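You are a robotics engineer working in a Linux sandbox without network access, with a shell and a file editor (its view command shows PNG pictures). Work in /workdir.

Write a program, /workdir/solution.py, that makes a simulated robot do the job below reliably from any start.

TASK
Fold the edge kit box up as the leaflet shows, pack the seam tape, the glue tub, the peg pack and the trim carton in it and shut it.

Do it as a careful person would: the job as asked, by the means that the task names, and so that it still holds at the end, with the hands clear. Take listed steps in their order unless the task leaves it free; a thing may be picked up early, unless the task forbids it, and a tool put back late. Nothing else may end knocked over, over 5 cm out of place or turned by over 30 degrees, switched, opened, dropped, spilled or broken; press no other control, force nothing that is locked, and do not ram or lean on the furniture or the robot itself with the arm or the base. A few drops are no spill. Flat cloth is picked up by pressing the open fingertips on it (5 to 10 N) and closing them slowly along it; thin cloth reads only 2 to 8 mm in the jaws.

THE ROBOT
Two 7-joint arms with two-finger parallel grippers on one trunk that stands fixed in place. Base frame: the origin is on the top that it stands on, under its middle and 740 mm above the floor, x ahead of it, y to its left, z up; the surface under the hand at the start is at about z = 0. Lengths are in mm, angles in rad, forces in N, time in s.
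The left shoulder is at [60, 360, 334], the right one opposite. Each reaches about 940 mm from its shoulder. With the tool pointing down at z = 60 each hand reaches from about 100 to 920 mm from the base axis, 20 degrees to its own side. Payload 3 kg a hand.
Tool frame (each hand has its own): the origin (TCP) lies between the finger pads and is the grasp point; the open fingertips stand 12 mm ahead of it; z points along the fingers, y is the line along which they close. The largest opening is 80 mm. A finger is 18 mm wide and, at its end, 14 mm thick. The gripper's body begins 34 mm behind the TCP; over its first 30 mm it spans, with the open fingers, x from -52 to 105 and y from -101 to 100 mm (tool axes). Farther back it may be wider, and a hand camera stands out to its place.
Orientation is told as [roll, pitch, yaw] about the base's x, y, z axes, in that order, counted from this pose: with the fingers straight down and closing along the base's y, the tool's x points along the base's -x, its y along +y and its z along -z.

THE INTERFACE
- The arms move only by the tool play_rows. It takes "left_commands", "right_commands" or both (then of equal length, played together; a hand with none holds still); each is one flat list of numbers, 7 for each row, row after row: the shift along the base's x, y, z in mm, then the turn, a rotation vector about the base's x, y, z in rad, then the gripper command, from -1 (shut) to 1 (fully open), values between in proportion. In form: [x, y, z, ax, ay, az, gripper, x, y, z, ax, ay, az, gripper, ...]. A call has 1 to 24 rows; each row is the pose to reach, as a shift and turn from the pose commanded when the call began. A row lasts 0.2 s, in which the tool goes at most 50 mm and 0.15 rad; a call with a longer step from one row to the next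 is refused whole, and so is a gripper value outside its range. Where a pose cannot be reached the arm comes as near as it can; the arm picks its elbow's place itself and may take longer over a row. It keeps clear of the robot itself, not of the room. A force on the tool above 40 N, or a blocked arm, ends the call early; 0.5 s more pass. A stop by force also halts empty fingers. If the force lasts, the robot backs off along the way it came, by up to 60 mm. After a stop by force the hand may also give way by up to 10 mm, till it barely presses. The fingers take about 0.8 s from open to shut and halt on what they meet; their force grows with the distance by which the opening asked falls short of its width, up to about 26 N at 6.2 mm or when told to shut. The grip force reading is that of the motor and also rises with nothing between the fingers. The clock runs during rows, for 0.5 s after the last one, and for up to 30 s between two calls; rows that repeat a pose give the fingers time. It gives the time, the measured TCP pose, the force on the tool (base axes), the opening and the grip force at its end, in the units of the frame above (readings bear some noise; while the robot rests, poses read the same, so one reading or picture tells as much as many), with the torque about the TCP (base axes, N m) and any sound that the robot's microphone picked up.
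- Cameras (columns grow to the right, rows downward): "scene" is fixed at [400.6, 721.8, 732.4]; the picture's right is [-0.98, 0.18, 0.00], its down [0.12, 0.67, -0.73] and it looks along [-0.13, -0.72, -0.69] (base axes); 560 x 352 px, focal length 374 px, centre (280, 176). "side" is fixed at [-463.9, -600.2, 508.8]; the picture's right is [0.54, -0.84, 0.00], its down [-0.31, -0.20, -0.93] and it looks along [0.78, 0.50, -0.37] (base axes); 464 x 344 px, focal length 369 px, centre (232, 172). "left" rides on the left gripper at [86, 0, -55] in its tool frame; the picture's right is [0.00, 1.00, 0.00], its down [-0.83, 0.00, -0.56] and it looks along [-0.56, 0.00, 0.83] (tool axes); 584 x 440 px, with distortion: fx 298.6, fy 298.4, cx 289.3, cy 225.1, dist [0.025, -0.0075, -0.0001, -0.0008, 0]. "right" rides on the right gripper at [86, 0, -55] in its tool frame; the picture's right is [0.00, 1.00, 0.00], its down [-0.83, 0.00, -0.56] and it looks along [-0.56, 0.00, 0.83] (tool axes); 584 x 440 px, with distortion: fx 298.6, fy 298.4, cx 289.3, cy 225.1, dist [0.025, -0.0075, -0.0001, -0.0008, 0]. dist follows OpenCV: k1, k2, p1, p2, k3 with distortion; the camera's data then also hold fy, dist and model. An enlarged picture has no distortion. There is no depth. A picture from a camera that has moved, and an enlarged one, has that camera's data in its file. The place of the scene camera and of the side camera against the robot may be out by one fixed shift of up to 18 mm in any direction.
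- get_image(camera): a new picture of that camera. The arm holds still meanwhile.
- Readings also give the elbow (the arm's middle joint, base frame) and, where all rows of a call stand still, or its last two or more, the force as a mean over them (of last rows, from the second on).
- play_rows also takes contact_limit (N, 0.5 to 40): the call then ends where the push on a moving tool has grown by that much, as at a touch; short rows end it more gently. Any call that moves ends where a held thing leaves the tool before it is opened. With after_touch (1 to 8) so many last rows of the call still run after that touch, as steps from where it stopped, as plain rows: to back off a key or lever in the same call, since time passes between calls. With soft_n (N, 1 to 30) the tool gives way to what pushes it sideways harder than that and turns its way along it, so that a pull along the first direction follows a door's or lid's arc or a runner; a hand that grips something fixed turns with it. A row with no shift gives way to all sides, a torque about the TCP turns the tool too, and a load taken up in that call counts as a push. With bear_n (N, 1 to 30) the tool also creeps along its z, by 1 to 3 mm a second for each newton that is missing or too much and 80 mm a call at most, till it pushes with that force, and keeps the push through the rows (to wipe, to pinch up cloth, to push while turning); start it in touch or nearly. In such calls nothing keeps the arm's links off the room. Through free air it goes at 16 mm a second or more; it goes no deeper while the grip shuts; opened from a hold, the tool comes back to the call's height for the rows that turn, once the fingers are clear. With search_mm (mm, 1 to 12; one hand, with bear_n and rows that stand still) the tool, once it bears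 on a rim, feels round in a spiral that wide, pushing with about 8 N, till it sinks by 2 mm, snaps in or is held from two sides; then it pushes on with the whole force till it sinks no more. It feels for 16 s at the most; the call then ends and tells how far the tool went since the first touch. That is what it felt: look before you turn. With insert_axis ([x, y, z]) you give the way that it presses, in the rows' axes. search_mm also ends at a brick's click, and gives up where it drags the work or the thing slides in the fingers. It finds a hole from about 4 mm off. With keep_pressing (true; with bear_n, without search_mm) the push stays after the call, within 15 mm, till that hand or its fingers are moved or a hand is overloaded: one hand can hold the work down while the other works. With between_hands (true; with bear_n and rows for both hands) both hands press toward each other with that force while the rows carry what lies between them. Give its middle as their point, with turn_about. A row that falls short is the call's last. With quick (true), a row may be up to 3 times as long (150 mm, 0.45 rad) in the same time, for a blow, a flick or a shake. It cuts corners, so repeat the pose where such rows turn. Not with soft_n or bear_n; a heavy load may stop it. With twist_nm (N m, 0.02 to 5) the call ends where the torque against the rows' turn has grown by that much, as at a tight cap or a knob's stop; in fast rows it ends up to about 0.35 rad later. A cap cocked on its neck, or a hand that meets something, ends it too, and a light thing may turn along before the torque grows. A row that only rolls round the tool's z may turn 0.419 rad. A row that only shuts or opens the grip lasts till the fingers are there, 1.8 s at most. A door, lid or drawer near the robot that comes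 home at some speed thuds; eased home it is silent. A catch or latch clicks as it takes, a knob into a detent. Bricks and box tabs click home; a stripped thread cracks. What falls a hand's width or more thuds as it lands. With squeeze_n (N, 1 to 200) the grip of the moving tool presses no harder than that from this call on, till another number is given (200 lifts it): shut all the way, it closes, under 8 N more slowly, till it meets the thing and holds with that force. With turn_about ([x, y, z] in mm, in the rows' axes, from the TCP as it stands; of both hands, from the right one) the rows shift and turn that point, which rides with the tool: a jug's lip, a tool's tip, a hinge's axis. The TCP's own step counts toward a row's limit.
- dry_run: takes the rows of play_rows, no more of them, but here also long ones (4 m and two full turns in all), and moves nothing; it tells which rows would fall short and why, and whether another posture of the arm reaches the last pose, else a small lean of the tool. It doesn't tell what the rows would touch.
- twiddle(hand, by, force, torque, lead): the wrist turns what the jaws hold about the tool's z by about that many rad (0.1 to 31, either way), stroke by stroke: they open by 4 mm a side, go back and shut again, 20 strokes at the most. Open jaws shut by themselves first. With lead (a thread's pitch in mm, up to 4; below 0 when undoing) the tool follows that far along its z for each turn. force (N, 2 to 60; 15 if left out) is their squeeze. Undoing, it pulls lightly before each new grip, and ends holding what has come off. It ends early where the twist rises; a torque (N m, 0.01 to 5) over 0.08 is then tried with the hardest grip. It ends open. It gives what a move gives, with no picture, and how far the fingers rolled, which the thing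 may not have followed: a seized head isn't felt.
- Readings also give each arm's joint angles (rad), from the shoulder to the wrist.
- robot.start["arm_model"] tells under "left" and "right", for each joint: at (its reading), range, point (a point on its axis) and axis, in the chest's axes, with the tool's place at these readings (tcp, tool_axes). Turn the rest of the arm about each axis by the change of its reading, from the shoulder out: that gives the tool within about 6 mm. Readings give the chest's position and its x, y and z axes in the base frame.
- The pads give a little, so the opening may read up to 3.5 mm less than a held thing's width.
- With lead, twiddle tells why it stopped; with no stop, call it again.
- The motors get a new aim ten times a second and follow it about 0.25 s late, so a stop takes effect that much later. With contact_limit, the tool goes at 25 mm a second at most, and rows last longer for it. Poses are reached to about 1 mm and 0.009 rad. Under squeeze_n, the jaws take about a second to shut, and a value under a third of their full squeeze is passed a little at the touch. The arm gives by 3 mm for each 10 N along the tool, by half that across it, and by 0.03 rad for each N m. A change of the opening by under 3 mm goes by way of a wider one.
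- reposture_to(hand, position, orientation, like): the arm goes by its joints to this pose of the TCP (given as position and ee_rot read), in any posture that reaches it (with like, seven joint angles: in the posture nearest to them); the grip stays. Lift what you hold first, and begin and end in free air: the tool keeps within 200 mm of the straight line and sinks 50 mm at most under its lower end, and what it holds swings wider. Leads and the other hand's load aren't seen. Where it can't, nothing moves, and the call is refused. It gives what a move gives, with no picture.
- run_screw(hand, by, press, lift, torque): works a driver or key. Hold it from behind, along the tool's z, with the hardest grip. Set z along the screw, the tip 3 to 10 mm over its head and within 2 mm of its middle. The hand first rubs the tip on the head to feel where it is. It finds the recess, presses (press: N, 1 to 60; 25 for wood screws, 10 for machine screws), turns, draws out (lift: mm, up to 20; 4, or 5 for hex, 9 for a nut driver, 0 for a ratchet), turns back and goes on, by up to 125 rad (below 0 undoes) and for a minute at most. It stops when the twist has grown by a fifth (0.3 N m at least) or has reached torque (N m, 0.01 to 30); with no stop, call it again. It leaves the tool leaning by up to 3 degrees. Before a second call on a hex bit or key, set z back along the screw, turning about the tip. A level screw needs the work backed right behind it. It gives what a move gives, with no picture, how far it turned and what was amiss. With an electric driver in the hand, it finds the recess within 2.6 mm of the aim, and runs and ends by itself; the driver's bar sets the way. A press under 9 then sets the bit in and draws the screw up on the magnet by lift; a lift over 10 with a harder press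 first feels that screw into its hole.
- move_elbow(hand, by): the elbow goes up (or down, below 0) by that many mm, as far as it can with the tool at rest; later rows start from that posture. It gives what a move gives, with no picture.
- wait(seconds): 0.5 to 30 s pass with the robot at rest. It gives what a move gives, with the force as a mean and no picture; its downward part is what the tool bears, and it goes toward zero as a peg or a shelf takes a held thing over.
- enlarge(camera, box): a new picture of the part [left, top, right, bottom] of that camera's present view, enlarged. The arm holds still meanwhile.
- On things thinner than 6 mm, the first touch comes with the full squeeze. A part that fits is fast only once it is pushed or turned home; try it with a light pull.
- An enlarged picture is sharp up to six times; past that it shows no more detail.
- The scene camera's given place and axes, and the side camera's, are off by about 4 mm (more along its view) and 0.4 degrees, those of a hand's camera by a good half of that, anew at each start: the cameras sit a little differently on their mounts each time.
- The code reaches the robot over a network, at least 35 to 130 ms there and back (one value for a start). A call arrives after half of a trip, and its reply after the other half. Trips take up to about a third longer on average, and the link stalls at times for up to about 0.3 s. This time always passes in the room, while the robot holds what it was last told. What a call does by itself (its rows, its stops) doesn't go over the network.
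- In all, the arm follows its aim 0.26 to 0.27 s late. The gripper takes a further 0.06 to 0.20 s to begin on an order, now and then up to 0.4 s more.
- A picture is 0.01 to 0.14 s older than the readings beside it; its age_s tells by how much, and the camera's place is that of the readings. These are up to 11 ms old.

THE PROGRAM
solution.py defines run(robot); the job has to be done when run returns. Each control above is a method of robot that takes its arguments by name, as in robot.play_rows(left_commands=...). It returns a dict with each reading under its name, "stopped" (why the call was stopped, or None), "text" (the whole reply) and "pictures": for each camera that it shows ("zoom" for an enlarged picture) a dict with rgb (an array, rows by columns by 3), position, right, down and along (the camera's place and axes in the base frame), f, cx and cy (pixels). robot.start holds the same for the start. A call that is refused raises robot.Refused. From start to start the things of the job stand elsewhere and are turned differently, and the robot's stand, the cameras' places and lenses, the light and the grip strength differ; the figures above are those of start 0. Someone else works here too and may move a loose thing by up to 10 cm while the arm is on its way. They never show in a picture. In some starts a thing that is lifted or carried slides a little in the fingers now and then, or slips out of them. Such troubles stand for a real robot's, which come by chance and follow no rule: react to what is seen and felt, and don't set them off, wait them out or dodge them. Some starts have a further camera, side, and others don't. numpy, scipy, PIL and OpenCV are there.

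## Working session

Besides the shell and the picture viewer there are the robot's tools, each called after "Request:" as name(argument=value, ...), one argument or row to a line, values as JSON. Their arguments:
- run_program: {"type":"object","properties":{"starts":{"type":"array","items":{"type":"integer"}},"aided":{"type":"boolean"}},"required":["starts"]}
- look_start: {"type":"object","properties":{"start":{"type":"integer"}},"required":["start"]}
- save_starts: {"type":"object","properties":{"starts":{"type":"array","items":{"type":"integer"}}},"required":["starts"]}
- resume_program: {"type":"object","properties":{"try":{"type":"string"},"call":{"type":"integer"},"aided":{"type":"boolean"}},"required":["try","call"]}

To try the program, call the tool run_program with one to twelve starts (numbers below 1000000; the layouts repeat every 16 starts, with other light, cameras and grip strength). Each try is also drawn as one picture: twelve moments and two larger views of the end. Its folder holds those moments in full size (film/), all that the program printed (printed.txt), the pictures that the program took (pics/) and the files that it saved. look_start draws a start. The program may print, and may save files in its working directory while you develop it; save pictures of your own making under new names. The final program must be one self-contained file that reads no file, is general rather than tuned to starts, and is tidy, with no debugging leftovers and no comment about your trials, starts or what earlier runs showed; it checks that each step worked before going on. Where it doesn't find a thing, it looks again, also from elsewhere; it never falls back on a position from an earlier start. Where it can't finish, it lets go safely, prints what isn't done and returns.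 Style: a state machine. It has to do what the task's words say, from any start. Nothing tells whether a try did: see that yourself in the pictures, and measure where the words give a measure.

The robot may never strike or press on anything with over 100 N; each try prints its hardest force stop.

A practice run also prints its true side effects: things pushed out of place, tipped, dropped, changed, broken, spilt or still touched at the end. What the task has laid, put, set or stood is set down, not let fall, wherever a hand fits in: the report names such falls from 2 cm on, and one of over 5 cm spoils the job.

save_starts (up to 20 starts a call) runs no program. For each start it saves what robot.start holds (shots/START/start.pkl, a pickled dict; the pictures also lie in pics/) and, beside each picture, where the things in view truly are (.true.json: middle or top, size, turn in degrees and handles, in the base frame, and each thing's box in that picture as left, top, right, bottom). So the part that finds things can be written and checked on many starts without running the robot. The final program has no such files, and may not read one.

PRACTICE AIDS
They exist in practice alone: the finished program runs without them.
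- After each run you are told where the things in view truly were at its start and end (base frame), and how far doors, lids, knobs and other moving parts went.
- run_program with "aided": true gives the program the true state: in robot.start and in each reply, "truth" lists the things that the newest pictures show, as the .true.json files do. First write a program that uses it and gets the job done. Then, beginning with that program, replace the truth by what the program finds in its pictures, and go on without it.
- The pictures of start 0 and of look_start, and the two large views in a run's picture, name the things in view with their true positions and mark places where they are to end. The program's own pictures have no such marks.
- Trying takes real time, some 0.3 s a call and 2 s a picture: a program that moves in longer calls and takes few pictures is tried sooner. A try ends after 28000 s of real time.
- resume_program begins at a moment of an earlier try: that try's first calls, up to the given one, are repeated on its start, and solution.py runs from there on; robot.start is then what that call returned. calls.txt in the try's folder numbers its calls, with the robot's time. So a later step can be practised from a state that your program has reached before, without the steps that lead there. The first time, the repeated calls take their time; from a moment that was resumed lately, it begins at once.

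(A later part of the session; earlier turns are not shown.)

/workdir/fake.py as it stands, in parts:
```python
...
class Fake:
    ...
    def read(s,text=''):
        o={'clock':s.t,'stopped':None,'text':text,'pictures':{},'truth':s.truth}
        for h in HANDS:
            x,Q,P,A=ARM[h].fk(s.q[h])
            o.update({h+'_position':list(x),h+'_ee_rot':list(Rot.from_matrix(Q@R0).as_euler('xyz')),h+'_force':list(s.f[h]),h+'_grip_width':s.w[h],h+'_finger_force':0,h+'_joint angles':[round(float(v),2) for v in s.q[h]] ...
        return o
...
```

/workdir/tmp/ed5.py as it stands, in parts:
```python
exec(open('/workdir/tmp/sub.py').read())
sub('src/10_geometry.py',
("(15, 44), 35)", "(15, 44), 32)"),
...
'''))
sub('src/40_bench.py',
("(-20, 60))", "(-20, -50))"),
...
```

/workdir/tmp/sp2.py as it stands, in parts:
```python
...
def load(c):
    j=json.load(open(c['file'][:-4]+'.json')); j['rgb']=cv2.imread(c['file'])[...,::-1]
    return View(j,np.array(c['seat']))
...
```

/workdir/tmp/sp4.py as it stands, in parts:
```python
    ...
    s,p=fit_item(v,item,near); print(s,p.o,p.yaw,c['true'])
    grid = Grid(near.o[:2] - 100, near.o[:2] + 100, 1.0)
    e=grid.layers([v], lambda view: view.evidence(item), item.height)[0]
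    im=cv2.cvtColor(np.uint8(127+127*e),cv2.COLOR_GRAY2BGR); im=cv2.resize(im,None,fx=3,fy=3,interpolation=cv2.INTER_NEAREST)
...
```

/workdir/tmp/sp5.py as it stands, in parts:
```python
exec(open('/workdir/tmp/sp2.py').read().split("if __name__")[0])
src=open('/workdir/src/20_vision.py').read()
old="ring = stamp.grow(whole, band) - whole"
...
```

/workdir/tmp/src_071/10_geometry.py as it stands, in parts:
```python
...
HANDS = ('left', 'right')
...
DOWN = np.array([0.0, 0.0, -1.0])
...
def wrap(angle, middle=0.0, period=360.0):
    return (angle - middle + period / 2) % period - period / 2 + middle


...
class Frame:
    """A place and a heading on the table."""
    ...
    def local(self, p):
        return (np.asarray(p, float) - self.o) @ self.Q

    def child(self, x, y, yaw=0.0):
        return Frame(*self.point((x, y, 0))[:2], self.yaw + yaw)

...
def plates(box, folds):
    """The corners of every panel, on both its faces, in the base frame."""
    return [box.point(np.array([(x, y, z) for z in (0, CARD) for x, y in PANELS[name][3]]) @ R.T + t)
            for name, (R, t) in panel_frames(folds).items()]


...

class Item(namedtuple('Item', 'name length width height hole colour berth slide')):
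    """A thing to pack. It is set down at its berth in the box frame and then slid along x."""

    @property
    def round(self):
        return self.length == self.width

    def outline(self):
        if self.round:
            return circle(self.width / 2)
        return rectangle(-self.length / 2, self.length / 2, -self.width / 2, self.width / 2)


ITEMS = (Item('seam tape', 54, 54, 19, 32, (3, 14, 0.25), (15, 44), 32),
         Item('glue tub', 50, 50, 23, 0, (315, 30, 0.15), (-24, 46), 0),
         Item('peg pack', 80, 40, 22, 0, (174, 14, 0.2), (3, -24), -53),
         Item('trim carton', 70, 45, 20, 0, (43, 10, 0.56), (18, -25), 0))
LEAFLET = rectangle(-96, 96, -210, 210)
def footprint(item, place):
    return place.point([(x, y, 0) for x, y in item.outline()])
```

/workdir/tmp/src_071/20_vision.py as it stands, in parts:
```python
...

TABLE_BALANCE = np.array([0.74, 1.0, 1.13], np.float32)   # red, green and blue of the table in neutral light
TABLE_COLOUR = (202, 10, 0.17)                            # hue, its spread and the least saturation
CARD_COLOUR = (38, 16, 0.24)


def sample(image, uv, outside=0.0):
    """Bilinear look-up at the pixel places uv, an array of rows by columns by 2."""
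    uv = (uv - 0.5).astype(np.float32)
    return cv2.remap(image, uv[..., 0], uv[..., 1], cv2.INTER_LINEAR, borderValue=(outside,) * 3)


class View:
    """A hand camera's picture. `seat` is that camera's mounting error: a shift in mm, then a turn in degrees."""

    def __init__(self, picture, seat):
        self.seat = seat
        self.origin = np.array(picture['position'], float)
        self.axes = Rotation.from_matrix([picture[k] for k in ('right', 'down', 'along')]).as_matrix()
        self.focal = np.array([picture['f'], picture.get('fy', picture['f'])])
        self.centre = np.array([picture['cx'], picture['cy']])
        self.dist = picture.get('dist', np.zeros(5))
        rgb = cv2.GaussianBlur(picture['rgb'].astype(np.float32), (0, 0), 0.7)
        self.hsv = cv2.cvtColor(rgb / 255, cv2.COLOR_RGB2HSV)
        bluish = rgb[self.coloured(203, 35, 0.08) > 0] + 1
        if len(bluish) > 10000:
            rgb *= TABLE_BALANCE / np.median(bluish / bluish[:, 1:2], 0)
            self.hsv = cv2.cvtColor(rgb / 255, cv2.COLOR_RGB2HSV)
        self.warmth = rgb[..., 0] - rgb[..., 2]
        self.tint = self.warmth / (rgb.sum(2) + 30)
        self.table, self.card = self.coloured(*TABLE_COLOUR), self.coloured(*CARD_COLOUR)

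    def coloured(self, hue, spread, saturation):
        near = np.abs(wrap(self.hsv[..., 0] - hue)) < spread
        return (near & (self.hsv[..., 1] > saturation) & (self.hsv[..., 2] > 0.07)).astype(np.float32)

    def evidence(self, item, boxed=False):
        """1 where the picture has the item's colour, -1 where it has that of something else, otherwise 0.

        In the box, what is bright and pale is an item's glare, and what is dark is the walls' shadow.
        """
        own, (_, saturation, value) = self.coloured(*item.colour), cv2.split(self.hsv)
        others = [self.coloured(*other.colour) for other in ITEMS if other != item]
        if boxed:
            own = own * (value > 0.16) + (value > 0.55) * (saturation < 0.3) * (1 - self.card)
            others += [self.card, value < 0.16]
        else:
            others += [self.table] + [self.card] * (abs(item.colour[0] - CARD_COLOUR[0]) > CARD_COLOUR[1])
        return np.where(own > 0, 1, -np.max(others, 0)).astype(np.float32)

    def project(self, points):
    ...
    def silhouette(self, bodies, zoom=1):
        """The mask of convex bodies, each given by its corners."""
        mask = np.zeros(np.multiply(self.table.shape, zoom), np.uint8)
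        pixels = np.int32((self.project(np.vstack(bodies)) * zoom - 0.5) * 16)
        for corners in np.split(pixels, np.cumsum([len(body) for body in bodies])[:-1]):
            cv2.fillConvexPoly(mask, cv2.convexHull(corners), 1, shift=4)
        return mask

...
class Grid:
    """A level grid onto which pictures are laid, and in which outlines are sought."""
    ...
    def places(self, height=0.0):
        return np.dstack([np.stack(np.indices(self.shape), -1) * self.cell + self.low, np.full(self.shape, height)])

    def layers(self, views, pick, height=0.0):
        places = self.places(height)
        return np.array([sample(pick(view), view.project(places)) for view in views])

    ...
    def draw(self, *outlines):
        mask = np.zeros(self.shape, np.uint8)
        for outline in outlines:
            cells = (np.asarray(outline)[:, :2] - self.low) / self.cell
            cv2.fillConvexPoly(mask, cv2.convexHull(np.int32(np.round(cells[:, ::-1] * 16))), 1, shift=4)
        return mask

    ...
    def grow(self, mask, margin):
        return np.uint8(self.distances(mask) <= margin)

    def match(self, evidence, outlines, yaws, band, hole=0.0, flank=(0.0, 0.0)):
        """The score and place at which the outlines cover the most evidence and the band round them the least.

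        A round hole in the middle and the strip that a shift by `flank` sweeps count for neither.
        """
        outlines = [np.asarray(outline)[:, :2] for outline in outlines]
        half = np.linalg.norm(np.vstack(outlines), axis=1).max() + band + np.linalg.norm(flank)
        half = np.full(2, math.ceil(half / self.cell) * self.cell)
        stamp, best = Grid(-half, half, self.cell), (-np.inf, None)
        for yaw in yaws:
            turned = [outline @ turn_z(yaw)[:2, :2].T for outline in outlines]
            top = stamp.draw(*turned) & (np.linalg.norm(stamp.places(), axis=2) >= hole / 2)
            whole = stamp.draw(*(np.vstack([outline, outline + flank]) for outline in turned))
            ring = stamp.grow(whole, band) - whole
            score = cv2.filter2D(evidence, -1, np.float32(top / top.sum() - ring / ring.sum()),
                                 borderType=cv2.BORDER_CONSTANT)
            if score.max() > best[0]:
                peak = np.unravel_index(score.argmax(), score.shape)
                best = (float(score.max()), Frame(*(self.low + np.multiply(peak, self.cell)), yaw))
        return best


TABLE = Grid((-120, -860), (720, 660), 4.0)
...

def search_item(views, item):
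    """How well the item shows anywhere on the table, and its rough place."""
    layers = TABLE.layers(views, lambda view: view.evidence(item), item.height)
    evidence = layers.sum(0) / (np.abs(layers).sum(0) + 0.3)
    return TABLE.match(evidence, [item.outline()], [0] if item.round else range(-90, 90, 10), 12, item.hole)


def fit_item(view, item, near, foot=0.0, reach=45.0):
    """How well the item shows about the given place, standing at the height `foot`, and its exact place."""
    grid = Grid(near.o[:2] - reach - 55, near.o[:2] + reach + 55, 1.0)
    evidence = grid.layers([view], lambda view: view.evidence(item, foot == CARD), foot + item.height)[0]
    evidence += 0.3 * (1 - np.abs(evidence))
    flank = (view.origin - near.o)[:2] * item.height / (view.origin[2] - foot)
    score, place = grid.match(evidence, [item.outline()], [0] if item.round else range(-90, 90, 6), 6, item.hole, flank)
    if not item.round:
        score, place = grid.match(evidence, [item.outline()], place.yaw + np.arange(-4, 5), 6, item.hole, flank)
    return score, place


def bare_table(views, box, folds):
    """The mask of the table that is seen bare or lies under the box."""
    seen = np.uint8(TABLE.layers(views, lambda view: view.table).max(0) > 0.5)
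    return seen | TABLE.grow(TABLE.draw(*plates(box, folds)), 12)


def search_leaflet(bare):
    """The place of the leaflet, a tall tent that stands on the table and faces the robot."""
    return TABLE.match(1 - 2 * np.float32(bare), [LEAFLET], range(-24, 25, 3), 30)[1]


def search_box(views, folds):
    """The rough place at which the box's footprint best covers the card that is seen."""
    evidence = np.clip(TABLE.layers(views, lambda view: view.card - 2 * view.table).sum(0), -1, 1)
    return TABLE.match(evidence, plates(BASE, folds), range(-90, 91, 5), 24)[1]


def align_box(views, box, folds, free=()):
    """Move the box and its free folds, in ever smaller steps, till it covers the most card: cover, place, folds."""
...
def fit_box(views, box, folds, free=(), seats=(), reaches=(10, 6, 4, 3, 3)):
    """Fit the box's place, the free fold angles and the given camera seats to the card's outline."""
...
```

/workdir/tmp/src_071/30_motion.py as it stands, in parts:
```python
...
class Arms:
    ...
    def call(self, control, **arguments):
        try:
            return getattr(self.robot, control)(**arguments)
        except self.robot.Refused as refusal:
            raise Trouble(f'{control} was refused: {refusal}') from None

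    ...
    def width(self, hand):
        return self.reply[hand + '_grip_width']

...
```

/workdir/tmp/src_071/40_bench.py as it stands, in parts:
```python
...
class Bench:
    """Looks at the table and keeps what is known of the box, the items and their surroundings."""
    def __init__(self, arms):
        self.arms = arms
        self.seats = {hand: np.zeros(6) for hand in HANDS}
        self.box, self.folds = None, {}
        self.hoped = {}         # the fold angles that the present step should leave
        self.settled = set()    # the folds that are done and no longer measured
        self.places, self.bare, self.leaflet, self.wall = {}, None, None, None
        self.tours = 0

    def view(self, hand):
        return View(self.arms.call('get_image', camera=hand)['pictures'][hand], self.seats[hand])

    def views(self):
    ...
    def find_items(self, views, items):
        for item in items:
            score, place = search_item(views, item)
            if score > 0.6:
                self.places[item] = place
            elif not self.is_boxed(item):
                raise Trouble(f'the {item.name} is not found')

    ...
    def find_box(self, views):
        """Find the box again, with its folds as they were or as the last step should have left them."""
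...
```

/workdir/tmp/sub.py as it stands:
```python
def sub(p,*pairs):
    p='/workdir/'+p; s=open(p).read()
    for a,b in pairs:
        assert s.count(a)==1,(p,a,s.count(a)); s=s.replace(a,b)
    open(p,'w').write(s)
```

View /workdir/tmp/v.png

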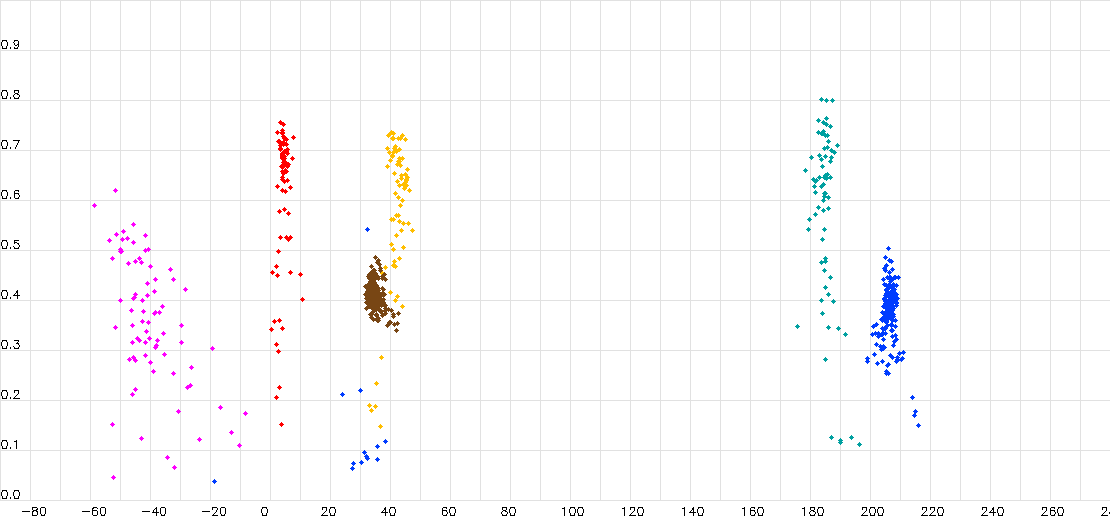

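```bash
cd /workdir && rm -rf tmp/src_old && cp -r src tmp/src_old && python3 - <<'EOF'
exec(open('/workdir/tmp/sub.py').read())
sub('src/20_vision.py',
("""TABLE_BALANCE = np.array([0.74, 1.0, 1.13], np.float32)   # red, green and blue of the table in neutral light
TABLE_COLOUR = (202, 10, 0.17)                            # hue, its spread and the least saturation
CARD_COLOUR = (38, 16, 0.24)
""","""TABLE_COLOUR = (207, 11, 0.15)   # hue, its spread and the least saturation
CARD_COLOUR = (35, 16, 0.24)
"""),
('''class View:
    """A hand camera's picture. `seat` is that camera's mounting error: a shift in mm, then a turn in degrees."""

    def __init__(self, picture, seat):
''','''def colour_cast(picture):
    """Red, green and blue in proportion, as a hand camera shows its own open fingers, which are grey."""
    rgb, f = np.ascontiguousarray(picture['rgb']), picture['f']
    patches = [cv2.getRectSubPix(rgb, (20, 20), (picture['cx'] + x * f, picture['cy'] + 0.55 * f)) for x in (-0.7, 0.7)]
    pixels = np.reshape(patches, (-1, 3)) + 1.0
    return np.median(pixels / pixels[:, 1:2], 0)


class View:
    """A hand camera's picture. `seat` is that camera's mounting error: a shift in mm, then a turn in degrees."""

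    def __init__(self, picture, seat, cast):
'''),
("""        rgb = cv2.GaussianBlur(picture['rgb'].astype(np.float32), (0, 0), 0.7)
        self.hsv = cv2.cvtColor(rgb / 255, cv2.COLOR_RGB2HSV)
        bluish = rgb[self.coloured(203, 35, 0.08) > 0] + 1
        if len(bluish) > 10000:
            rgb *= TABLE_BALANCE / np.median(bluish / bluish[:, 1:2], 0)
            self.hsv = cv2.cvtColor(rgb / 255, cv2.COLOR_RGB2HSV)
""","""        rgb = cv2.GaussianBlur(np.float32(picture['rgb'] / cast), (0, 0), 0.7)
        self.hsv = cv2.cvtColor(rgb / 255, cv2.COLOR_RGB2HSV)
"""),
("self.coloured(*TABLE_COLOUR), self.coloured(*CARD_COLOUR)","self.coloured(TABLE_COLOUR), self.coloured(CARD_COLOUR)"),
("""    def coloured(self, hue, spread, saturation):
        near = np.abs(wrap(self.hsv[..., 0] - hue)) < spread
        return (near & (self.hsv[..., 1] > saturation) & (self.hsv[..., 2] > 0.07)).astype(np.float32)
""","""    def coloured(self, *colours):
        hue, saturation, value = cv2.split(self.hsv)
        masks = [(np.abs(wrap(hue - middle)) < spread) & (saturation > least) for middle, spread, least in colours]
        return np.float32(np.any(masks, 0) & (value > 0.07))
"""),
("""        own, (_, saturation, value) = self.coloured(*item.colour), cv2.split(self.hsv)
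        others = [self.coloured(*other.colour) for other in ITEMS if other != item]
""","""        own, (_, saturation, value) = self.coloured(*item.colours), cv2.split(self.hsv)
        others = [self.coloured(*other.colours) for other in ITEMS if other != item] + [self.card]
"""),
("            others += [self.card, value < 0.16]\n","            others.append(value < 0.16)\n"),
("            others += [self.table] + [self.card] * (abs(item.colour[0] - CARD_COLOUR[0]) > CARD_COLOUR[1])\n","            others.append(self.table)\n"),
("""            top = stamp.draw(*turned) & (np.linalg.norm(stamp.places(), axis=2) >= hole / 2)
            whole = stamp.draw(*(np.vstack([outline, outline + flank]) for outline in turned))
            ring = stamp.grow(whole, band) - whole
""","""            shape = stamp.draw(*turned)
            top = shape & (np.linalg.norm(stamp.places(), axis=2) >= hole / 2)
            ring = stamp.grow(shape, band) & 1 - stamp.draw(*(np.vstack([corners, corners + flank]) for corners in turned))
"""),
("""def fit_item(view, item, near, foot=0.0, reach=45.0):""","""def fit_item(view, item, near, foot=0.0):"""),
("    grid = Grid(near.o[:2] - reach - 55, near.o[:2] + reach + 55, 1.0)\n","    grid = Grid(near.o[:2] - 100, near.o[:2] + 100, 1.0)\n"),
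('''def bare_table(''','''def held_offset(view, item, place, foot):
    """How far along x of that place the item sits that the hand holds with its foot at the given height."""
    def cover(offset):
        outline = footprint(item, place.child(offset, 0))
        body = np.vstack([outline - height * DOWN for height in (foot, foot + item.height)])
        return cv2.sumElems(evidence * view.silhouette([body]))[0]

    evidence = view.evidence(item)
    evidence += 0.3 * (1 - np.abs(evidence))
    return max(range(-25, 26), key=cover)


def bare_table('''))
sub('src/10_geometry.py',
("'name length width height hole colour berth slide'","'name length width height hole colours berth slide'"),
("""(3, 14, 0.25), (15, 44), 32),""","""((4, 12, 0.2),), (15, 46), 32),"""),
("""(315, 30, 0.15), (-24, 46), 0),""","""((310, 35, 0.15),), (-24, 48), 0),"""),
("""(174, 14, 0.2), (3, -24), -53),""","""((183, 13, 0.2),), (3, -21), -53),"""),
("""(43, 10, 0.56), (18, -25), 0))""","""((45, 6, 0.36), (43, 9, 0.56)), (18, -23), 0))"""))
sub('src/40_bench.py',
("""        self.box, self.folds = None, {}
""","""        self.casts = {hand: [] for hand in HANDS}
        self.box, self.folds = None, {}
"""),
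("""        return View(self.arms.call('get_image', camera=hand)['pictures'][hand], self.seats[hand])
""","""        picture = self.arms.call('get_image', camera=hand)['pictures'][hand]
        if self.arms.width(hand) > 78 and len(self.casts[hand]) < 4:
            self.casts[hand].append(colour_cast(picture))
        return View(picture, self.seats[hand], np.median(self.casts[hand], 0))
"""))
EOF
cat > tmp/lib.py <<'EOF'
import sys,pickle,json,glob,time,functools
SRC=__import__('os').environ.get('SRC','src')
exec(''.join(open(p).read() for p in sorted(glob.glob(f'/workdir/{SRC}/[1-4]*.py'))))
np.set_printoptions(precision=2,suppress=True,linewidth=200)
I={i.name:i for i in ITEMS}
def pic(f):
    j=json.load(open(f[:-4]+'.json')); j['rgb']=cv2.imread(f)[...,::-1]; j['hand']=f.split('_')[-1][:-4]; return j
@functools.lru_cache(None)
def files_of(d):
    return [f for f in sorted(glob.glob(d+'/pics/*.png'),key=lambda f:int(f.split('/')[-1].split('_')[0])) if not f.split('/')[-1].startswith('000')]
@functools.lru_cache(None)
def file_map(d):
    calls=[int(l.split()[0]) for l in open(d+'/calls.txt') if 'get_image' in l]; F=files_of(d)
    return dict(zip(calls[::-1],F[::-1]))
@functools.lru_cache(None)
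def cast_of(d,hand):
    return np.median([colour_cast(j) for j in map(pic,files_of(d)[:8]) if j['hand']==hand],0)
def mk(j,seat,d):
    return View(j,seat,cast_of(d,j['hand'])) if 'colour_cast' in globals() else View(j,seat)
def layout(n):
    return {t['name']:t for f in glob.glob(f'/workdir/shots/{n%16}/pics/*.true.json') for t in json.load(open(f))['things']}
EOF
cat > tmp/t_survey.py <<'EOF'
exec(open('/workdir/tmp/lib.py').read())
for d in sorted(sum((glob.glob(f'/workdir/runs/{r}_start*') for r in sys.argv[1:]),[])):
    seats={h:np.zeros(6) for h in HANDS}; T=layout(int(d.split('start')[1]))
    V=[mk(j,seats[j['hand']],d) for j in map(pic,files_of(d)[:8])]
    fit=fit_box(V,*align_box(V,search_box(V,{}),{})[1:],seats=list(seats.values()))
    bare=bare_table(V,fit.box,{}); L=search_leaflet(bare); wall=TABLE.places()[bare.sum(1)>40,0,0].max()
    s=f"{d[-11:]} n{fit.matched} {fit.share:.2f} box{np.round(fit.box.o[:2]-T['edge kit box']['centre'][:2])} L{L.o[:2]-T['box leaflet']['centre'][:2]} w{wall:.0f} bare{bare.sum()}"
    for it in ITEMS:
        sc,p=search_item(V,it); s+=f" {sc:.2f}/{np.linalg.norm(p.o[:2]-T[it.name]['centre'][:2]):.0f}"
    print(s,flush=True)
EOF
(SRC=tmp/src_old python3 tmp/t_survey.py 069 071 > tmp/a.txt &  python3 tmp/t_survey.py 069 071 > tmp/b.txt; wait); paste -d'\n' tmp/a.txt tmp/b.txt
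```

```text
/069_start0 n1177 0.99 box[-1.  0.] L[4. 1.] w720 bare44745 1.54/1 1.35/2 1.34/1 1.55/2
/069_start0 n1179 1.00 box[-1.  0.] L[4. 1.] w720 bare45946 1.62/1 1.42/2 1.28/1 1.36/2
/069_start1 n1327 1.00 box[-1. -0.] L[ 2. -3.] w720 bare43212 1.16/1 1.03/4 1.30/3 0.84/1
/069_start1 n1350 0.99 box[-1. -0.] L[ 2. -3.] w720 bare43953 1.21/3 1.14/4 1.19/3 0.97/1
069_start10 n1097 0.98 box[-1. -1.] L[4. 2.] w680 bare39831 1.49/1 1.35/2 1.55/2 1.28/1
069_start10 n1096 0.99 box[-1. -1.] L[4. 2.] w680 bare40986 1.58/1 1.38/2 1.45/2 1.29/1
069_start13 n1204 0.99 box[ 1. -1.] L[3. 0.] w720 bare43595 1.35/1 1.39/1 1.39/3 1.52/1
069_start13 n1200 0.99 box[ 1. -0.] L[3. 0.] w720 bare43512 1.38/3 1.35/1 1.21/1 1.60/1
069_start14 n1203 0.99 box[0. 0.] L[4. 0.] w720 bare40673 1.45/2 1.36/1 1.47/1 1.59/3
069_start14 n1198 1.00 box[-0.  0.] L[0. 0.] w720 bare39747 1.47/2 1.34/1 1.37/1 1.57/3
/069_start2 n1180 1.00 box[-1. -1.] L[-1. -2.] w720 bare44256 1.48/1 1.19/2 1.50/2 0.86/3
/069_start2 n1250 1.00 box[-1. -1.] L[-1. -2.] w720 bare44338 1.51/1 1.33/2 1.42/2 0.79/3
/069_start3 n1197 0.99 box[ 0. -1.] L[ 4. -2.] w720 bare41043 1.39/2 1.43/1 1.38/1 1.44/3
/069_start3 n1201 0.99 box[ 0. -1.] L[ 4. -2.] w720 bare41247 1.45/2 1.43/1 1.29/1 1.44/3
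/069_start4 n1132 0.99 box[1. 0.] L[2. 2.] w680 bare38495 1.43/3 1.27/1 1.50/0 1.33/3
/069_start4 n1133 0.99 box[1. 0.] L[2. 2.] w680 bare38857 1.50/3 1.29/1 1.43/0 1.36/3
/069_start6 n1213 1.00 box[-1.  1.] L[4. 0.] w720 bare43079 1.16/1 1.30/4 1.21/5 1.33/3
/069_start6 n1227 0.99 box[-1.  1.] L[ 4. -4.] w720 bare45061 1.26/1 1.33/4 1.23/5 1.42/3
/069_start7 n1100 1.00 box[-1.  0.] L[4. 0.] w720 bare42323 1.49/0 1.44/2 1.49/3 0.91/1
/069_start7 n1103 0.99 box[-1.  0.] L[4. 0.] w720 bare42775 1.54/0 1.45/2 1.33/3 1.08/1
/069_start8 n1106 0.99 box[-0. -1.] L[ 1. -2.] w680 bare41400 1.44/3 1.42/2 1.36/4 1.33/5
/069_start8 n1110 1.00 box[-0. -1.] L[ 1. -2.] w680 bare42653 1.54/3 1.47/2 1.30/4 1.17/1
/069_start9 n1192 1.00 box[-1. -0.] L[ 6. -1.] w720 bare42832 1.37/1 1.40/2 1.61/1 1.47/1
/069_start9 n1200 1.00 box[-1. -0.] L[ 6. -1.] w720 bare43729 1.42/1 1.41/2 1.56/1 1.27/1
071_start16 n1187 1.00 box[-1.  0.] L[4. 1.] w720 bare45102 1.45/1 1.32/2 1.34/1 1.48/2
071_start16 n1189 1.00 box[-1.  0.] L[4. 1.] w720 bare45817 1.58/1 1.37/2 1.29/1 1.41/2
071_start18 n1248 1.00 box[-1. -0.] L[ 3. -2.] w720 bare45534 1.48/1 1.15/2 1.49/2 1.10/3
071_start18 n1247 0.99 box[-1. -0.] L[ 3. -2.] w720 bare45889 1.53/1 1.10/2 1.41/2 1.01/3
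071_start21 n1166 1.00 box[-0.  1.] L[3. 1.] w720 bare40386 1.48/2 1.30/1 1.37/4 1.55/4
071_start21 n1163 1.00 box[-0.  1.] L[3. 1.] w720 bare40540 1.49/2 1.29/1 1.26/4 1.53/4
071_start22 n761 0.99 box[1. 1.] L[ 24. 708.] w720 bare47527 0.70/10 1.30/4 1.29/7 0.58/3
071_start22 n1169 0.99 box[1. 1.] L[ 4. -4.] w720 bare42083 0.73/10 1.10/2 1.13/7 1.24/3
071_start24 n1121 0.98 box[-0. -1.] L[ 1. -2.] w676 bare41491 1.45/3 1.40/2 1.37/2 1.39/5
071_start24 n1121 1.00 box[-0. -1.] L[ 1. -2.] w680 bare42746 1.57/3 1.45/2 1.29/4 1.08/5
071_start26 n1096 0.99 box[-1. -1.] L[ 0. -2.] w676 bare38805 1.41/3 1.36/4 1.47/2 1.31/1
071_start26 n1095 1.00 box[-1. -1.] L[ 0. -2.] w680 bare38904 1.49/3 1.38/4 1.38/4 1.39/1
071_start27 n1204 0.99 box[0. 1.] L[5. 2.] w720 bare44662 1.41/0 1.23/3 1.55/1 1.50/2
071_start27 n1213 0.99 box[0. 1.] L[5. 2.] w720 bare45885 1.50/0 1.38/3 1.54/1 1.35/2
071_start28 n1133 0.99 box[ 1. -0.] L[ 4. -2.] w720 bare42614 1.47/1 1.40/3 1.43/1 1.67/2
071_start28 n1126 0.99 box[ 1. -0.] L[ 4. -2.] w720 bare43897 1.53/1 1.40/3 1.41/1 1.52/2
071_start29 n1245 0.99 box[-1. -1.] L[ 3. -4.] w720 bare43796 1.40/1 1.34/1 1.43/5 1.54/1
071_start29 n1250 0.99 box[-1. -1.] L[3. 0.] w720 bare44180 1.46/1 1.37/1 1.30/5 1.55/1
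071_start31 n1204 1.00 box[-0. -2.] L[ 3. -1.] w720 bare44331 1.42/1 1.43/0 1.56/3 1.45/1
071_start31 n1210 0.99 box[-0. -2.] L[ 7. -1.] w720 bare45485 1.49/1 1.44/0 1.42/3 1.46/1
```

```bash
cd /workdir && cat > tmp/t2.py <<'EOF'
exec(open('/workdir/tmp/lib.py').read())
rows=[]
for d,name in (('071_start22','seam tape'),('069_start2','trim carton'),('071_start24','trim carton')):
    d='/workdir/runs/'+d; T=layout(int(d.split('start')[1])); it=I[name]
    J=list(map(pic,files_of(d)[:8])); V=[mk(j,np.zeros(6),d) for j in J]
    c=np.array(T[name]['centre'][:2]); g=Grid(c-60,c+60,1.0)
    a,b=[],[]
    for j,v in zip(J,V):
        uv=v.project(g.places(it.height)); a.append(sample(np.ascontiguousarray(j['rgb'][...,::-1]),uv)); b.append(cv2.cvtColor(np.uint8(127+127*sample(v.evidence(it),uv)),cv2.COLOR_GRAY2BGR))
    rows+=[np.hstack(a),np.hstack(b)]
cv2.imwrite('/workdir/tmp/v.png',np.vstack(rows))
EOF
python3 tmp/t2.py
```

```text
(no output)
```

View /workdir/tmp/v.png

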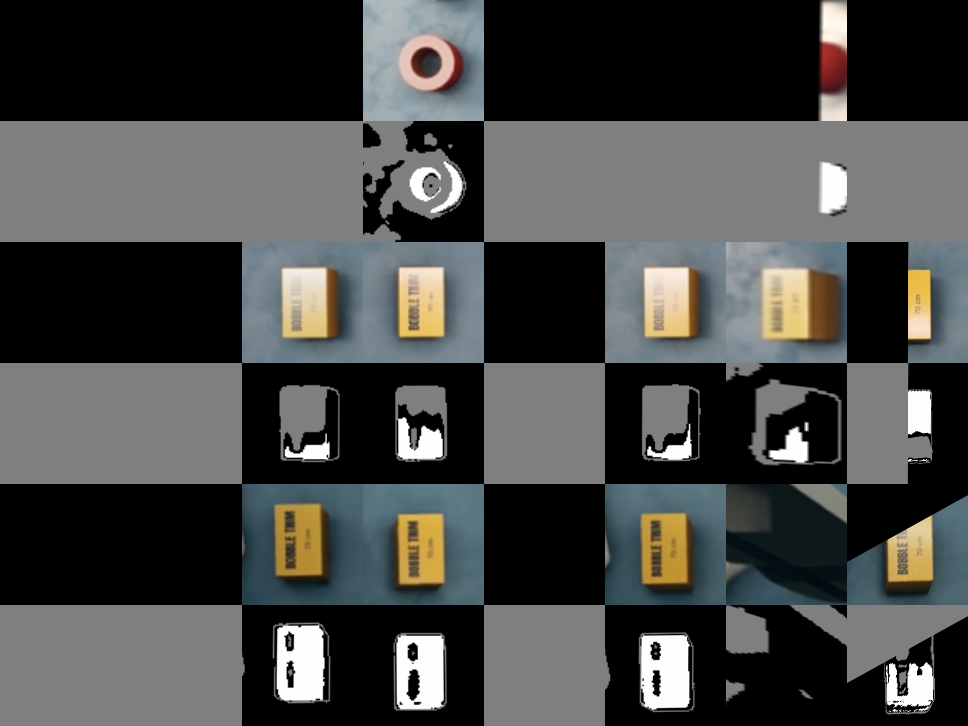

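```bash
cd /workdir && python3 - <<'EOF'
exec(open('/workdir/tmp/sub.py').read())
sub('src/20_vision.py',
("""for other in ITEMS if other != item] + [self.card]
""","""for other in ITEMS if other != item]
"""),
("            others.append(value < 0.16)\n","            others += [self.card, value < 0.16]\n"),
("            others.append(self.table)\n","            others += [self.table] + [self.card] * (abs(item.colours[0][0] - CARD_COLOUR[0]) > CARD_COLOUR[1])\n"),
('''def search_item(views, item):
    """How well the item shows anywhere on the table, and its rough place."""''','''def search_item(views, item, card):
    """How well the item shows anywhere on the table, and its rough place. `card` is the mask of the box."""'''),
("    evidence = layers.sum(0) / (np.abs(layers).sum(0) + 0.3)\n","    evidence = layers.sum(0) / (np.abs(layers).sum(0) + 0.3) - np.float32(card) / 2\n"))
sub('src/10_geometry.py',("((4, 12, 0.2),)","((4, 12, 0.12),)"))
sub('src/40_bench.py',("search_item(views, item)","search_item(views, item, TABLE.draw(*plates(self.box, self.folds)))"))
s=open('tmp/t_survey.py').read()
s=s.replace("sc,p=search_item(V,it); s+=","card=TABLE.draw(*plates(fit.box,{})); sc,p=search_item(V,it,card); s2=search_item(V,it,card+8*TABLE.grow(TABLE.draw(footprint(it,p)),0)*0)[0]; s+=")
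s=s.replace("; s2=search_item(V,it,card+8*TABLE.grow(TABLE.draw(footprint(it,p)),0)*0)[0]","")
s=s.replace('''    print(s,flush=True)''','''        layers = TABLE.layers(V, lambda view: view.evidence(it), it.height); e=layers.sum(0) / (np.abs(layers).sum(0) + 0.3)-np.float32(card)/2
        e[TABLE.grow(TABLE.draw(footprint(it,p)),16)>0]=-1; s+='(%.1f)'%TABLE.match(e,[it.outline()],[0] if it.round else range(-90,90,10),12,it.hole)[0]
    print(s[3:11],s[s.index('bare'):],flush=True)''')
open('tmp/t_survey.py','w').write(s)
EOF
(python3 tmp/t_survey.py 069 > tmp/a.txt &  python3 tmp/t_survey.py 071 > tmp/b.txt; wait); cat tmp/a.txt tmp/b.txt
cat > tmp/t_spots.py <<'EOF'
exec(open('/workdir/tmp/lib.py').read())
cases=pickle.load(open('/workdir/tmp/spots.pkl','rb'))
for foot in map(int,sys.argv[1:]):
    R=[]
    cs=[c for c in cases if c['foot']==foot and c['tilt']<5]
    if foot==0: cs=[c for k,c in enumerate(cs) if k%2==0 or np.hypot(*c['err'])>2.7]
    for c in cs:
        if c['d'][-11:].strip('/')[:3] in('066','067'): continue
        v=mk(pic(c['file']),np.array(c['seat']),c['d']); item=I[c['name']]; near=Frame(*c['near'])
        if foot==32:
            near=Frame(*near.o[:2],80.0); o=held_offset(v,item,near,foot); s,p=2,near.child(o,0); e=abs(near.local((*c['true'][:2],0))[0]-o)
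        else:
            s,p=fit_item(v,item,near,foot); e=np.linalg.norm(p.o[:2]-c['true'][:2])
        row=[np.hypot(*c['err']),e,c['score'],s]
        R.append(row)
        if e>3.3 or s<1.2: print('  ',c['d'][-11:],c['n'],c['name'],c['z'],np.round(row,2).tolist())
    print(foot,len(R),np.percentile(R,[0,50,90,97,100],axis=0).T.round(1).tolist())
EOF
(python3 tmp/t_spots.py 0 > tmp/a.txt &  python3 tmp/t_spots.py 3 32 > tmp/b.txt; wait); cat tmp/a.txt tmp/b.txt
```

```text
9_start0 bare45946 1.62/1(0.5) 1.39/2(0.5) 1.28/1(0.7) 1.46/2(0.5)
9_start1 bare43953 1.21/3(0.4) 1.11/4(0.5) 1.19/3(0.8) 1.10/1(0.5)
_start10 bare40986 1.58/1(0.5) 1.38/2(0.6) 1.45/2(0.6) 1.42/1(0.5)
_start13 bare43512 1.38/3(0.5) 1.35/1(0.6) 1.21/1(0.6) 1.72/1(0.4)
_start14 bare39747 1.47/2(0.4) 1.34/1(0.6) 1.37/1(0.7) 1.59/3(0.4)
9_start2 bare44338 1.51/1(0.5) 1.32/2(0.5) 1.42/2(0.6) 1.30/3(0.6)
9_start3 bare41247 1.45/2(0.5) 1.41/1(0.6) 1.29/1(0.8) 1.58/3(0.6)
9_start4 bare38857 1.50/3(0.4) 1.29/1(0.6) 1.43/0(0.8) 1.47/3(0.5)
9_start6 bare45061 1.26/1(0.4) 1.33/4(0.5) 1.23/5(0.8) 1.45/3(0.5)
9_start7 bare42775 1.53/0(0.6) 1.43/2(0.6) 1.33/3(0.7) 1.58/1(0.5)
9_start8 bare42653 1.54/3(0.5) 1.47/2(0.6) 1.30/4(0.6) 1.29/5(0.5)
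9_start9 bare43729 1.42/1(0.4) 1.41/2(0.6) 1.56/1(0.6) 1.67/1(0.5)
_start16 bare45817 1.59/1(0.5) 1.34/2(0.6) 1.29/1(0.6) 1.53/2(0.4)
_start18 bare45889 1.53/1(0.5) 1.10/2(0.5) 1.41/2(0.7) 1.40/3(0.5)
_start21 bare40540 1.50/2(0.5) 1.29/1(0.5) 1.26/4(0.8) 1.61/4(0.5)
_start22 bare42083 1.04/6(0.4) 1.10/2(0.5) 1.13/7(0.6) 1.35/3(0.6)
_start24 bare42746 1.57/3(0.5) 1.45/2(0.6) 1.29/4(0.6) 1.21/5(0.5)
_start26 bare38904 1.49/3(0.5) 1.37/4(0.6) 1.38/4(0.7) 1.49/1(0.5)
_start27 bare45885 1.50/0(0.4) 1.34/3(0.6) 1.54/1(0.7) 1.44/2(0.5)
_start28 bare43897 1.53/1(0.5) 1.40/3(0.5) 1.41/1(0.6) 1.66/2(0.5)
_start29 bare44180 1.46/1(0.4) 1.37/1(0.6) 1.30/5(0.5) 1.64/3(0.4)
_start31 bare45485 1.50/1(0.5) 1.43/0(0.6) 1.42/3(0.6) 1.70/1(0.5)
   069_start10 502 peg pack 0.0 [8.06, 5.1, 1.61, 1.71]
   070_start31 43 peg pack 0.0 [1.0, 4.12, 1.73, 1.8]
   071_start27 501 peg pack 0.0 [7.07, 7.07, 1.65, 1.72]
0 267 [[0.0, 1.0, 2.2, 3.2, 8.1], [0.0, 1.0, 2.2, 2.8, 7.1], [1.2, 1.8, 1.9, 1.9, 1.9], [1.5, 1.8, 1.8, 1.9, 1.9]]
   069_start10 545 trim carton 3.0 [1.7, 6.76, 1.68, 1.45]
   071_start18 539 trim carton 3.0 [0.82, 9.96, 1.67, 1.38]
   071_start29 484 glue tub 3.0 [2.97, 3.44, 1.63, 1.64]
3 71 [[0.1, 1.0, 2.0, 3.3, 6.1], [0.1, 1.1, 2.4, 3.4, 10.0], [0.8, 1.8, 1.9, 1.9, 1.9], [1.4, 1.7, 1.9, 1.9, 1.9]]
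   071_start27 471 glue tub 31.0 [9.22, 4.01, 1.07, 2.0]
32 60 [[0.4, 3.7, 8.5, 9.3, 10.3], [0.1, 0.9, 2.6, 2.8, 4.0], [0.8, 1.3, 1.7, 1.8, 1.8], [2.0, 2.0, 2.0, 2.0, 2.0]]
```

```bash
cd /workdir && cat > tmp/sp4.py <<'EOF'
exec(open('/workdir/tmp/lib.py').read())
cases=pickle.load(open('/workdir/tmp/spots.pkl','rb'))
out=[]
for a in sys.argv[1:]:
    d,n=a.split(','); c=[c for c in cases if c['d'].endswith(d) and c['n']==int(n)][0]
    j=pic(c['file']); v=mk(j,np.array(c['seat']),c['d']); item=I[c['name']]; near=Frame(*c['near']); foot=c['foot']
    s,p=fit_item(v,item,near,foot)
    grid = Grid(near.o[:2] - 70, near.o[:2] + 70, 0.5)
    uv=v.project(grid.places(foot+item.height))
    e=sample(v.evidence(item,foot==3),uv)
    im=cv2.cvtColor(np.uint8(127+127*e),cv2.COLOR_GRAY2BGR)
    for f,col in ((p,(0,0,255)),(Frame(*c['true']),(0,200,0))):
        cv2.polylines(im,[np.int32(((footprint(item,f)[:,:2]-grid.low)[:,::-1]+0.25)*2)],True,col,1)
    out.append(np.vstack([sample(np.ascontiguousarray(j['rgb'][...,::-1]),uv),im]))
    H=sample(v.hsv,uv); print(a,H[140,::14].round(2).T)
cv2.imwrite('/workdir/tmp/v.png',np.hstack(out))
EOF
python3 tmp/sp4.py 069_start10,545 071_start18,539 071_start27,501 070_start31,43
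```

```text
069_start10,545 [[  0.   203.42  31.05  31.27 217.17  32.77  34.99  35.99  37.31  37.43  37.53  38.34  38.35  37.5   38.36  33.23  31.32  30.99  31.63  31.04  31.37]
 [  0.     0.7    0.52   0.49   0.91   0.68   0.7    0.72   0.72   0.73   0.73   0.73   0.69   0.62   0.66   0.56   0.45   0.46   0.45   0.44   0.42]
 [  0.     0.21   0.48   0.44   0.07   0.45   0.56   0.61   0.66   0.7    0.74   0.77   0.77   0.68   0.8    0.4    0.43   0.48   0.47   0.48   0.44]]
071_start18,539 [[207.07 204.64  33.14  32.57 199.07  26.43  30.28  30.78  32.27  36.04  37.17  38.08  38.61  38.92  39.36  37.55  29.01  29.37  29.04  29.27  30.51]
 [  0.42   0.45   0.51   0.52   0.73   0.68   0.59   0.65   0.62   0.72   0.73   0.74   0.73   0.73   0.72   0.65   0.46   0.48   0.47   0.47   0.47]
 [  0.32   0.27   0.61   0.58   0.08   0.38   0.45   0.29   0.49   0.77   0.81   0.83   0.85   0.85   0.86   0.73   0.38   0.41   0.39   0.39   0.41]]
071_start27,501 [[ 39.97  40.61  49.4  211.14 200.13 184.01 185.11 171.88 169.97 169.65 135.81 154.71 182.5  176.35 184.13 184.19  96.96  41.59  37.89  38.18  37.94]
 [  0.13   0.15   0.17   0.95   0.92   0.83   0.93   0.25   0.26   0.24   0.06   0.1    0.65   0.2    0.79   0.78   0.17   0.56   0.75   0.75   0.75]
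 [  0.58   0.54   0.43   0.07   0.1    0.29   0.29   0.47   0.38   0.46   0.68   0.66   0.32   0.54   0.34   0.34   0.08   0.1    0.67   0.67   0.66]]
070_start31,43 [[ 37.13  39.96  39.51 205.71 194.79 186.93 186.95 176.1  178.65  82.69 170.16 175.79 172.36 140.72 186.58 186.52 206.94 208.43 207.12 206.9  206.25]
 [  0.07   0.1    0.11   0.92   0.9    0.82   0.9    0.12   0.15   0.02   0.06   0.08   0.05   0.03   0.69   0.69   0.45   0.45   0.44   0.43   0.44]
 [  0.71   0.66   0.52   0.12   0.15   0.42   0.41   0.65   0.64   0.81   0.74   0.69   0.73   0.8    0.5    0.5    0.43   0.47   0.5    0.5    0.5 ]]
```

View /workdir/tmp/v.png

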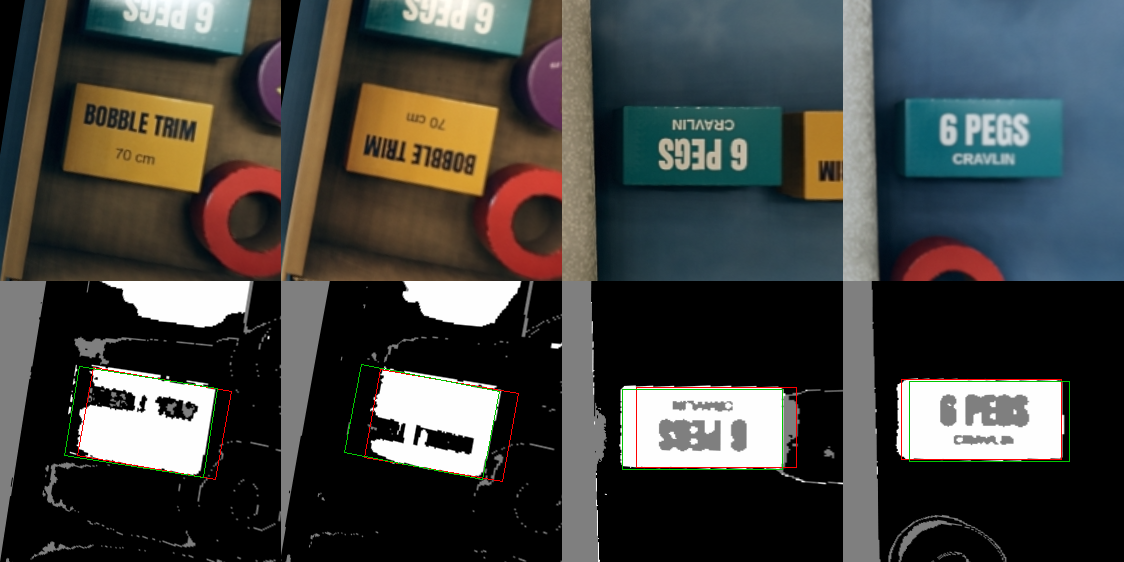

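```bash
cd /workdir && python3 - <<'EOF'
exec(open('/workdir/tmp/sub.py').read())
sub('src/10_geometry.py',("(43, 9, 0.56))","(41, 12, 0.58))"))
sub('src/40_bench.py',("if score > 0.6:","if score > 0.85:"))
EOF
cat > tmp/t_looks.py <<'EOF'
exec(open('/workdir/tmp/lib.py').read())
R=[]
for d in sys.argv[1:]:
    d='/workdir/runs/'+d; M=file_map(d)
    for L in pickle.load(open(d+'/looks.pkl','rb')):
        if not L['true'] or len(L['pics'])>2: continue
        b=Bench(None); b.box,b.folds,b.hoped,b.settled=Frame(*L['box']),L['folds'],L['hoped'],L['locked']
        V=[mk(pic(M[n]),L['seats'][h],d) for n,h in L['pics']]
        got={}
        plain=fit_box
        def fit_box(*a,**k): got['f']=plain(*a,**k); return got['f']
        ok=b.find_box(V); fit_box=plain; f=got['f']
        e=[abs(v-L['known'].get(k,0)) for k,v in f.folds.items() if k not in b.settled and not k.endswith('ear')]
        row=[np.linalg.norm(f.box.o[:2]-L['true'][:2]),abs(f.box.yaw-L['true'][2]),max(e or [0]),f.share,f.matched]
        R.append(row)
        if not ok or row[0]>2.5 or row[2]>8 and 'shut' not in L['at']: print(d[-11:],L['at'],ok,np.round(row,2))
print(len(R)); print(np.percentile(R,[0,3,50,97,100],axis=0).T)
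EOF
D="071_start27 071_start18 071_start29 071_start28 071_start21 071_start24 071_start31 071_start26 069_start1 069_start3 069_start14 069_start9"
(SRC=tmp/src_old python3 tmp/t_looks.py $D > tmp/a.txt 2>&1 &  python3 tmp/t_looks.py $D > tmp/b.txt 2>&1; wait); cat tmp/a.txt; echo; cat tmp/b.txt; python3 tmp/t_spots.py 3
```

```text
071_start27 look:3<recover:6 True [  1.36   0.22  12.3    0.99 349.  ]
071_start27 look:3<lift_lid:20 True [  0.74   0.08  21.66   0.99 343.  ]
071_start18 look:3<lift_lid:20 True [  0.59   0.13  23.13   0.99 343.  ]
071_start29 look:3<lift_lid:20 True [  1.46   0.17  22.81   0.99 348.  ]
071_start28 look:3<recover:6 True [  0.63   0.15   9.14   0.96 388.  ]
071_start28 look:3<lift_lid:20 True [  0.39   0.04  23.08   0.98 355.  ]
071_start21 look:3<recover:6 True [  0.84   0.16  24.98   0.96 372.  ]
071_start21 look:3<bring:23 True [  1.23   0.11  24.33   0.97 441.  ]
071_start21 look:3<lift_lid:20 True [  0.7    0.13  22.65   0.99 349.  ]
071_start24 look:3<lift_lid:20 True [  0.11   0.1   22.38   1.   347.  ]
071_start31 glance:2<fold_back_ears:3 True [  2.94   0.06   0.     0.79 228.  ]
071_start31 look:3<lift_lid:20 True [  1.26   0.05  23.34   1.   351.  ]
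071_start26 look:3<bring:23 True [  1.91   0.25   8.38   0.94 384.  ]
071_start26 look:3<lift_lid:20 True [  1.76   0.11  23.89   0.96 332.  ]
071_start26 look:3<pack:10 True [  2.53   0.05   1.33   0.94 274.  ]
/069_start1 look:3<lift_lid:20 True [  0.37   0.2   22.23   0.98 335.  ]
/069_start3 look:3<lift_lid:20 True [  1.07   0.01  21.97   1.   345.  ]
069_start14 look:3<lift_lid:20 True [  1.06   0.06  21.24   0.99 342.  ]
/069_start9 look:3<lift_lid:20 True [  0.43   0.24  22.42   0.98 337.  ]
330
[[  0.06   0.24   0.77   2.04   2.94]
 [  0.     0.     0.07   0.25   0.53]
 [  0.     0.     0.72  22.42  24.98]
 [  0.71   0.79   0.97   1.     1.  ]
 [132.   155.87 322.5  439.26 469.  ]]

071_start27 look:3<recover:6 True [  1.3    0.21  12.29   0.98 347.  ]
071_start27 look:3<lift_lid:20 True [  0.76   0.08  21.66   0.97 349.  ]
071_start27 look:3<raise_back_wall:8 True [  0.16   0.08   9.2    0.95 249.  ]
071_start18 look:3<lift_lid:20 True [  0.6    0.14  23.14   0.98 338.  ]
071_start29 look:3<lift_lid:20 True [  1.43   0.17  22.92   0.99 355.  ]
071_start28 look:3<recover:6 True [  0.66   0.15   9.15   0.96 382.  ]
071_start28 look:3<lift_lid:20 True [  0.35   0.02  23.1    0.97 347.  ]
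071_start21 look:3<recover:6 True [  0.83   0.16  24.96   0.96 374.  ]
071_start21 look:3<bring:23 True [  1.22   0.1   24.28   0.97 438.  ]
071_start21 look:3<lift_lid:20 True [  0.73   0.12  22.54   0.99 345.  ]
071_start24 look:3<lift_lid:20 True [  0.05   0.11  22.25   0.99 340.  ]
071_start31 glance:2<fold_back_ears:3 True [  3.01   0.04   0.     0.78 224.  ]
071_start31 look:3<lift_lid:20 True [  1.22   0.05  23.34   0.96 350.  ]
071_start26 look:3<bring:23 True [  1.92   0.25   8.44   0.93 379.  ]
071_start26 glance:2<fold_back_ears:3 True [  2.54   0.14   0.     0.87 235.  ]
071_start26 look:3<lift_lid:20 True [  1.73   0.11  23.92   0.96 338.  ]
071_start26 look:3<pack:10 True [  2.54   0.05   1.44   0.94 275.  ]
/069_start1 look:3<lift_lid:20 True [  0.37   0.21  22.29   0.98 339.  ]
/069_start3 look:3<lift_lid:20 True [  1.     0.02  21.94   1.   342.  ]
069_start14 look:3<lift_lid:20 True [  1.1    0.08  21.74   0.99 338.  ]
/069_start9 look:3<lift_lid:20 True [  0.4    0.25  22.52   0.98 343.  ]
330
[[  0.05   0.23   0.79   2.03   3.01]
 [  0.     0.     0.07   0.25   0.52]
 [  0.     0.     0.74  22.52  24.96]
 [  0.72   0.79   0.96   1.     1.  ]
 [143.   161.74 322.   438.39 469.  ]]
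   071_start29 484 glue tub 3.0 [2.97, 3.44, 1.63, 1.64]
3 71 [[0.1, 1.0, 2.0, 3.3, 6.1], [0.1, 1.1, 2.2, 2.9, 3.4], [0.8, 1.8, 1.9, 1.9, 1.9], [1.6, 1.7, 1.9, 1.9, 1.9]]
```

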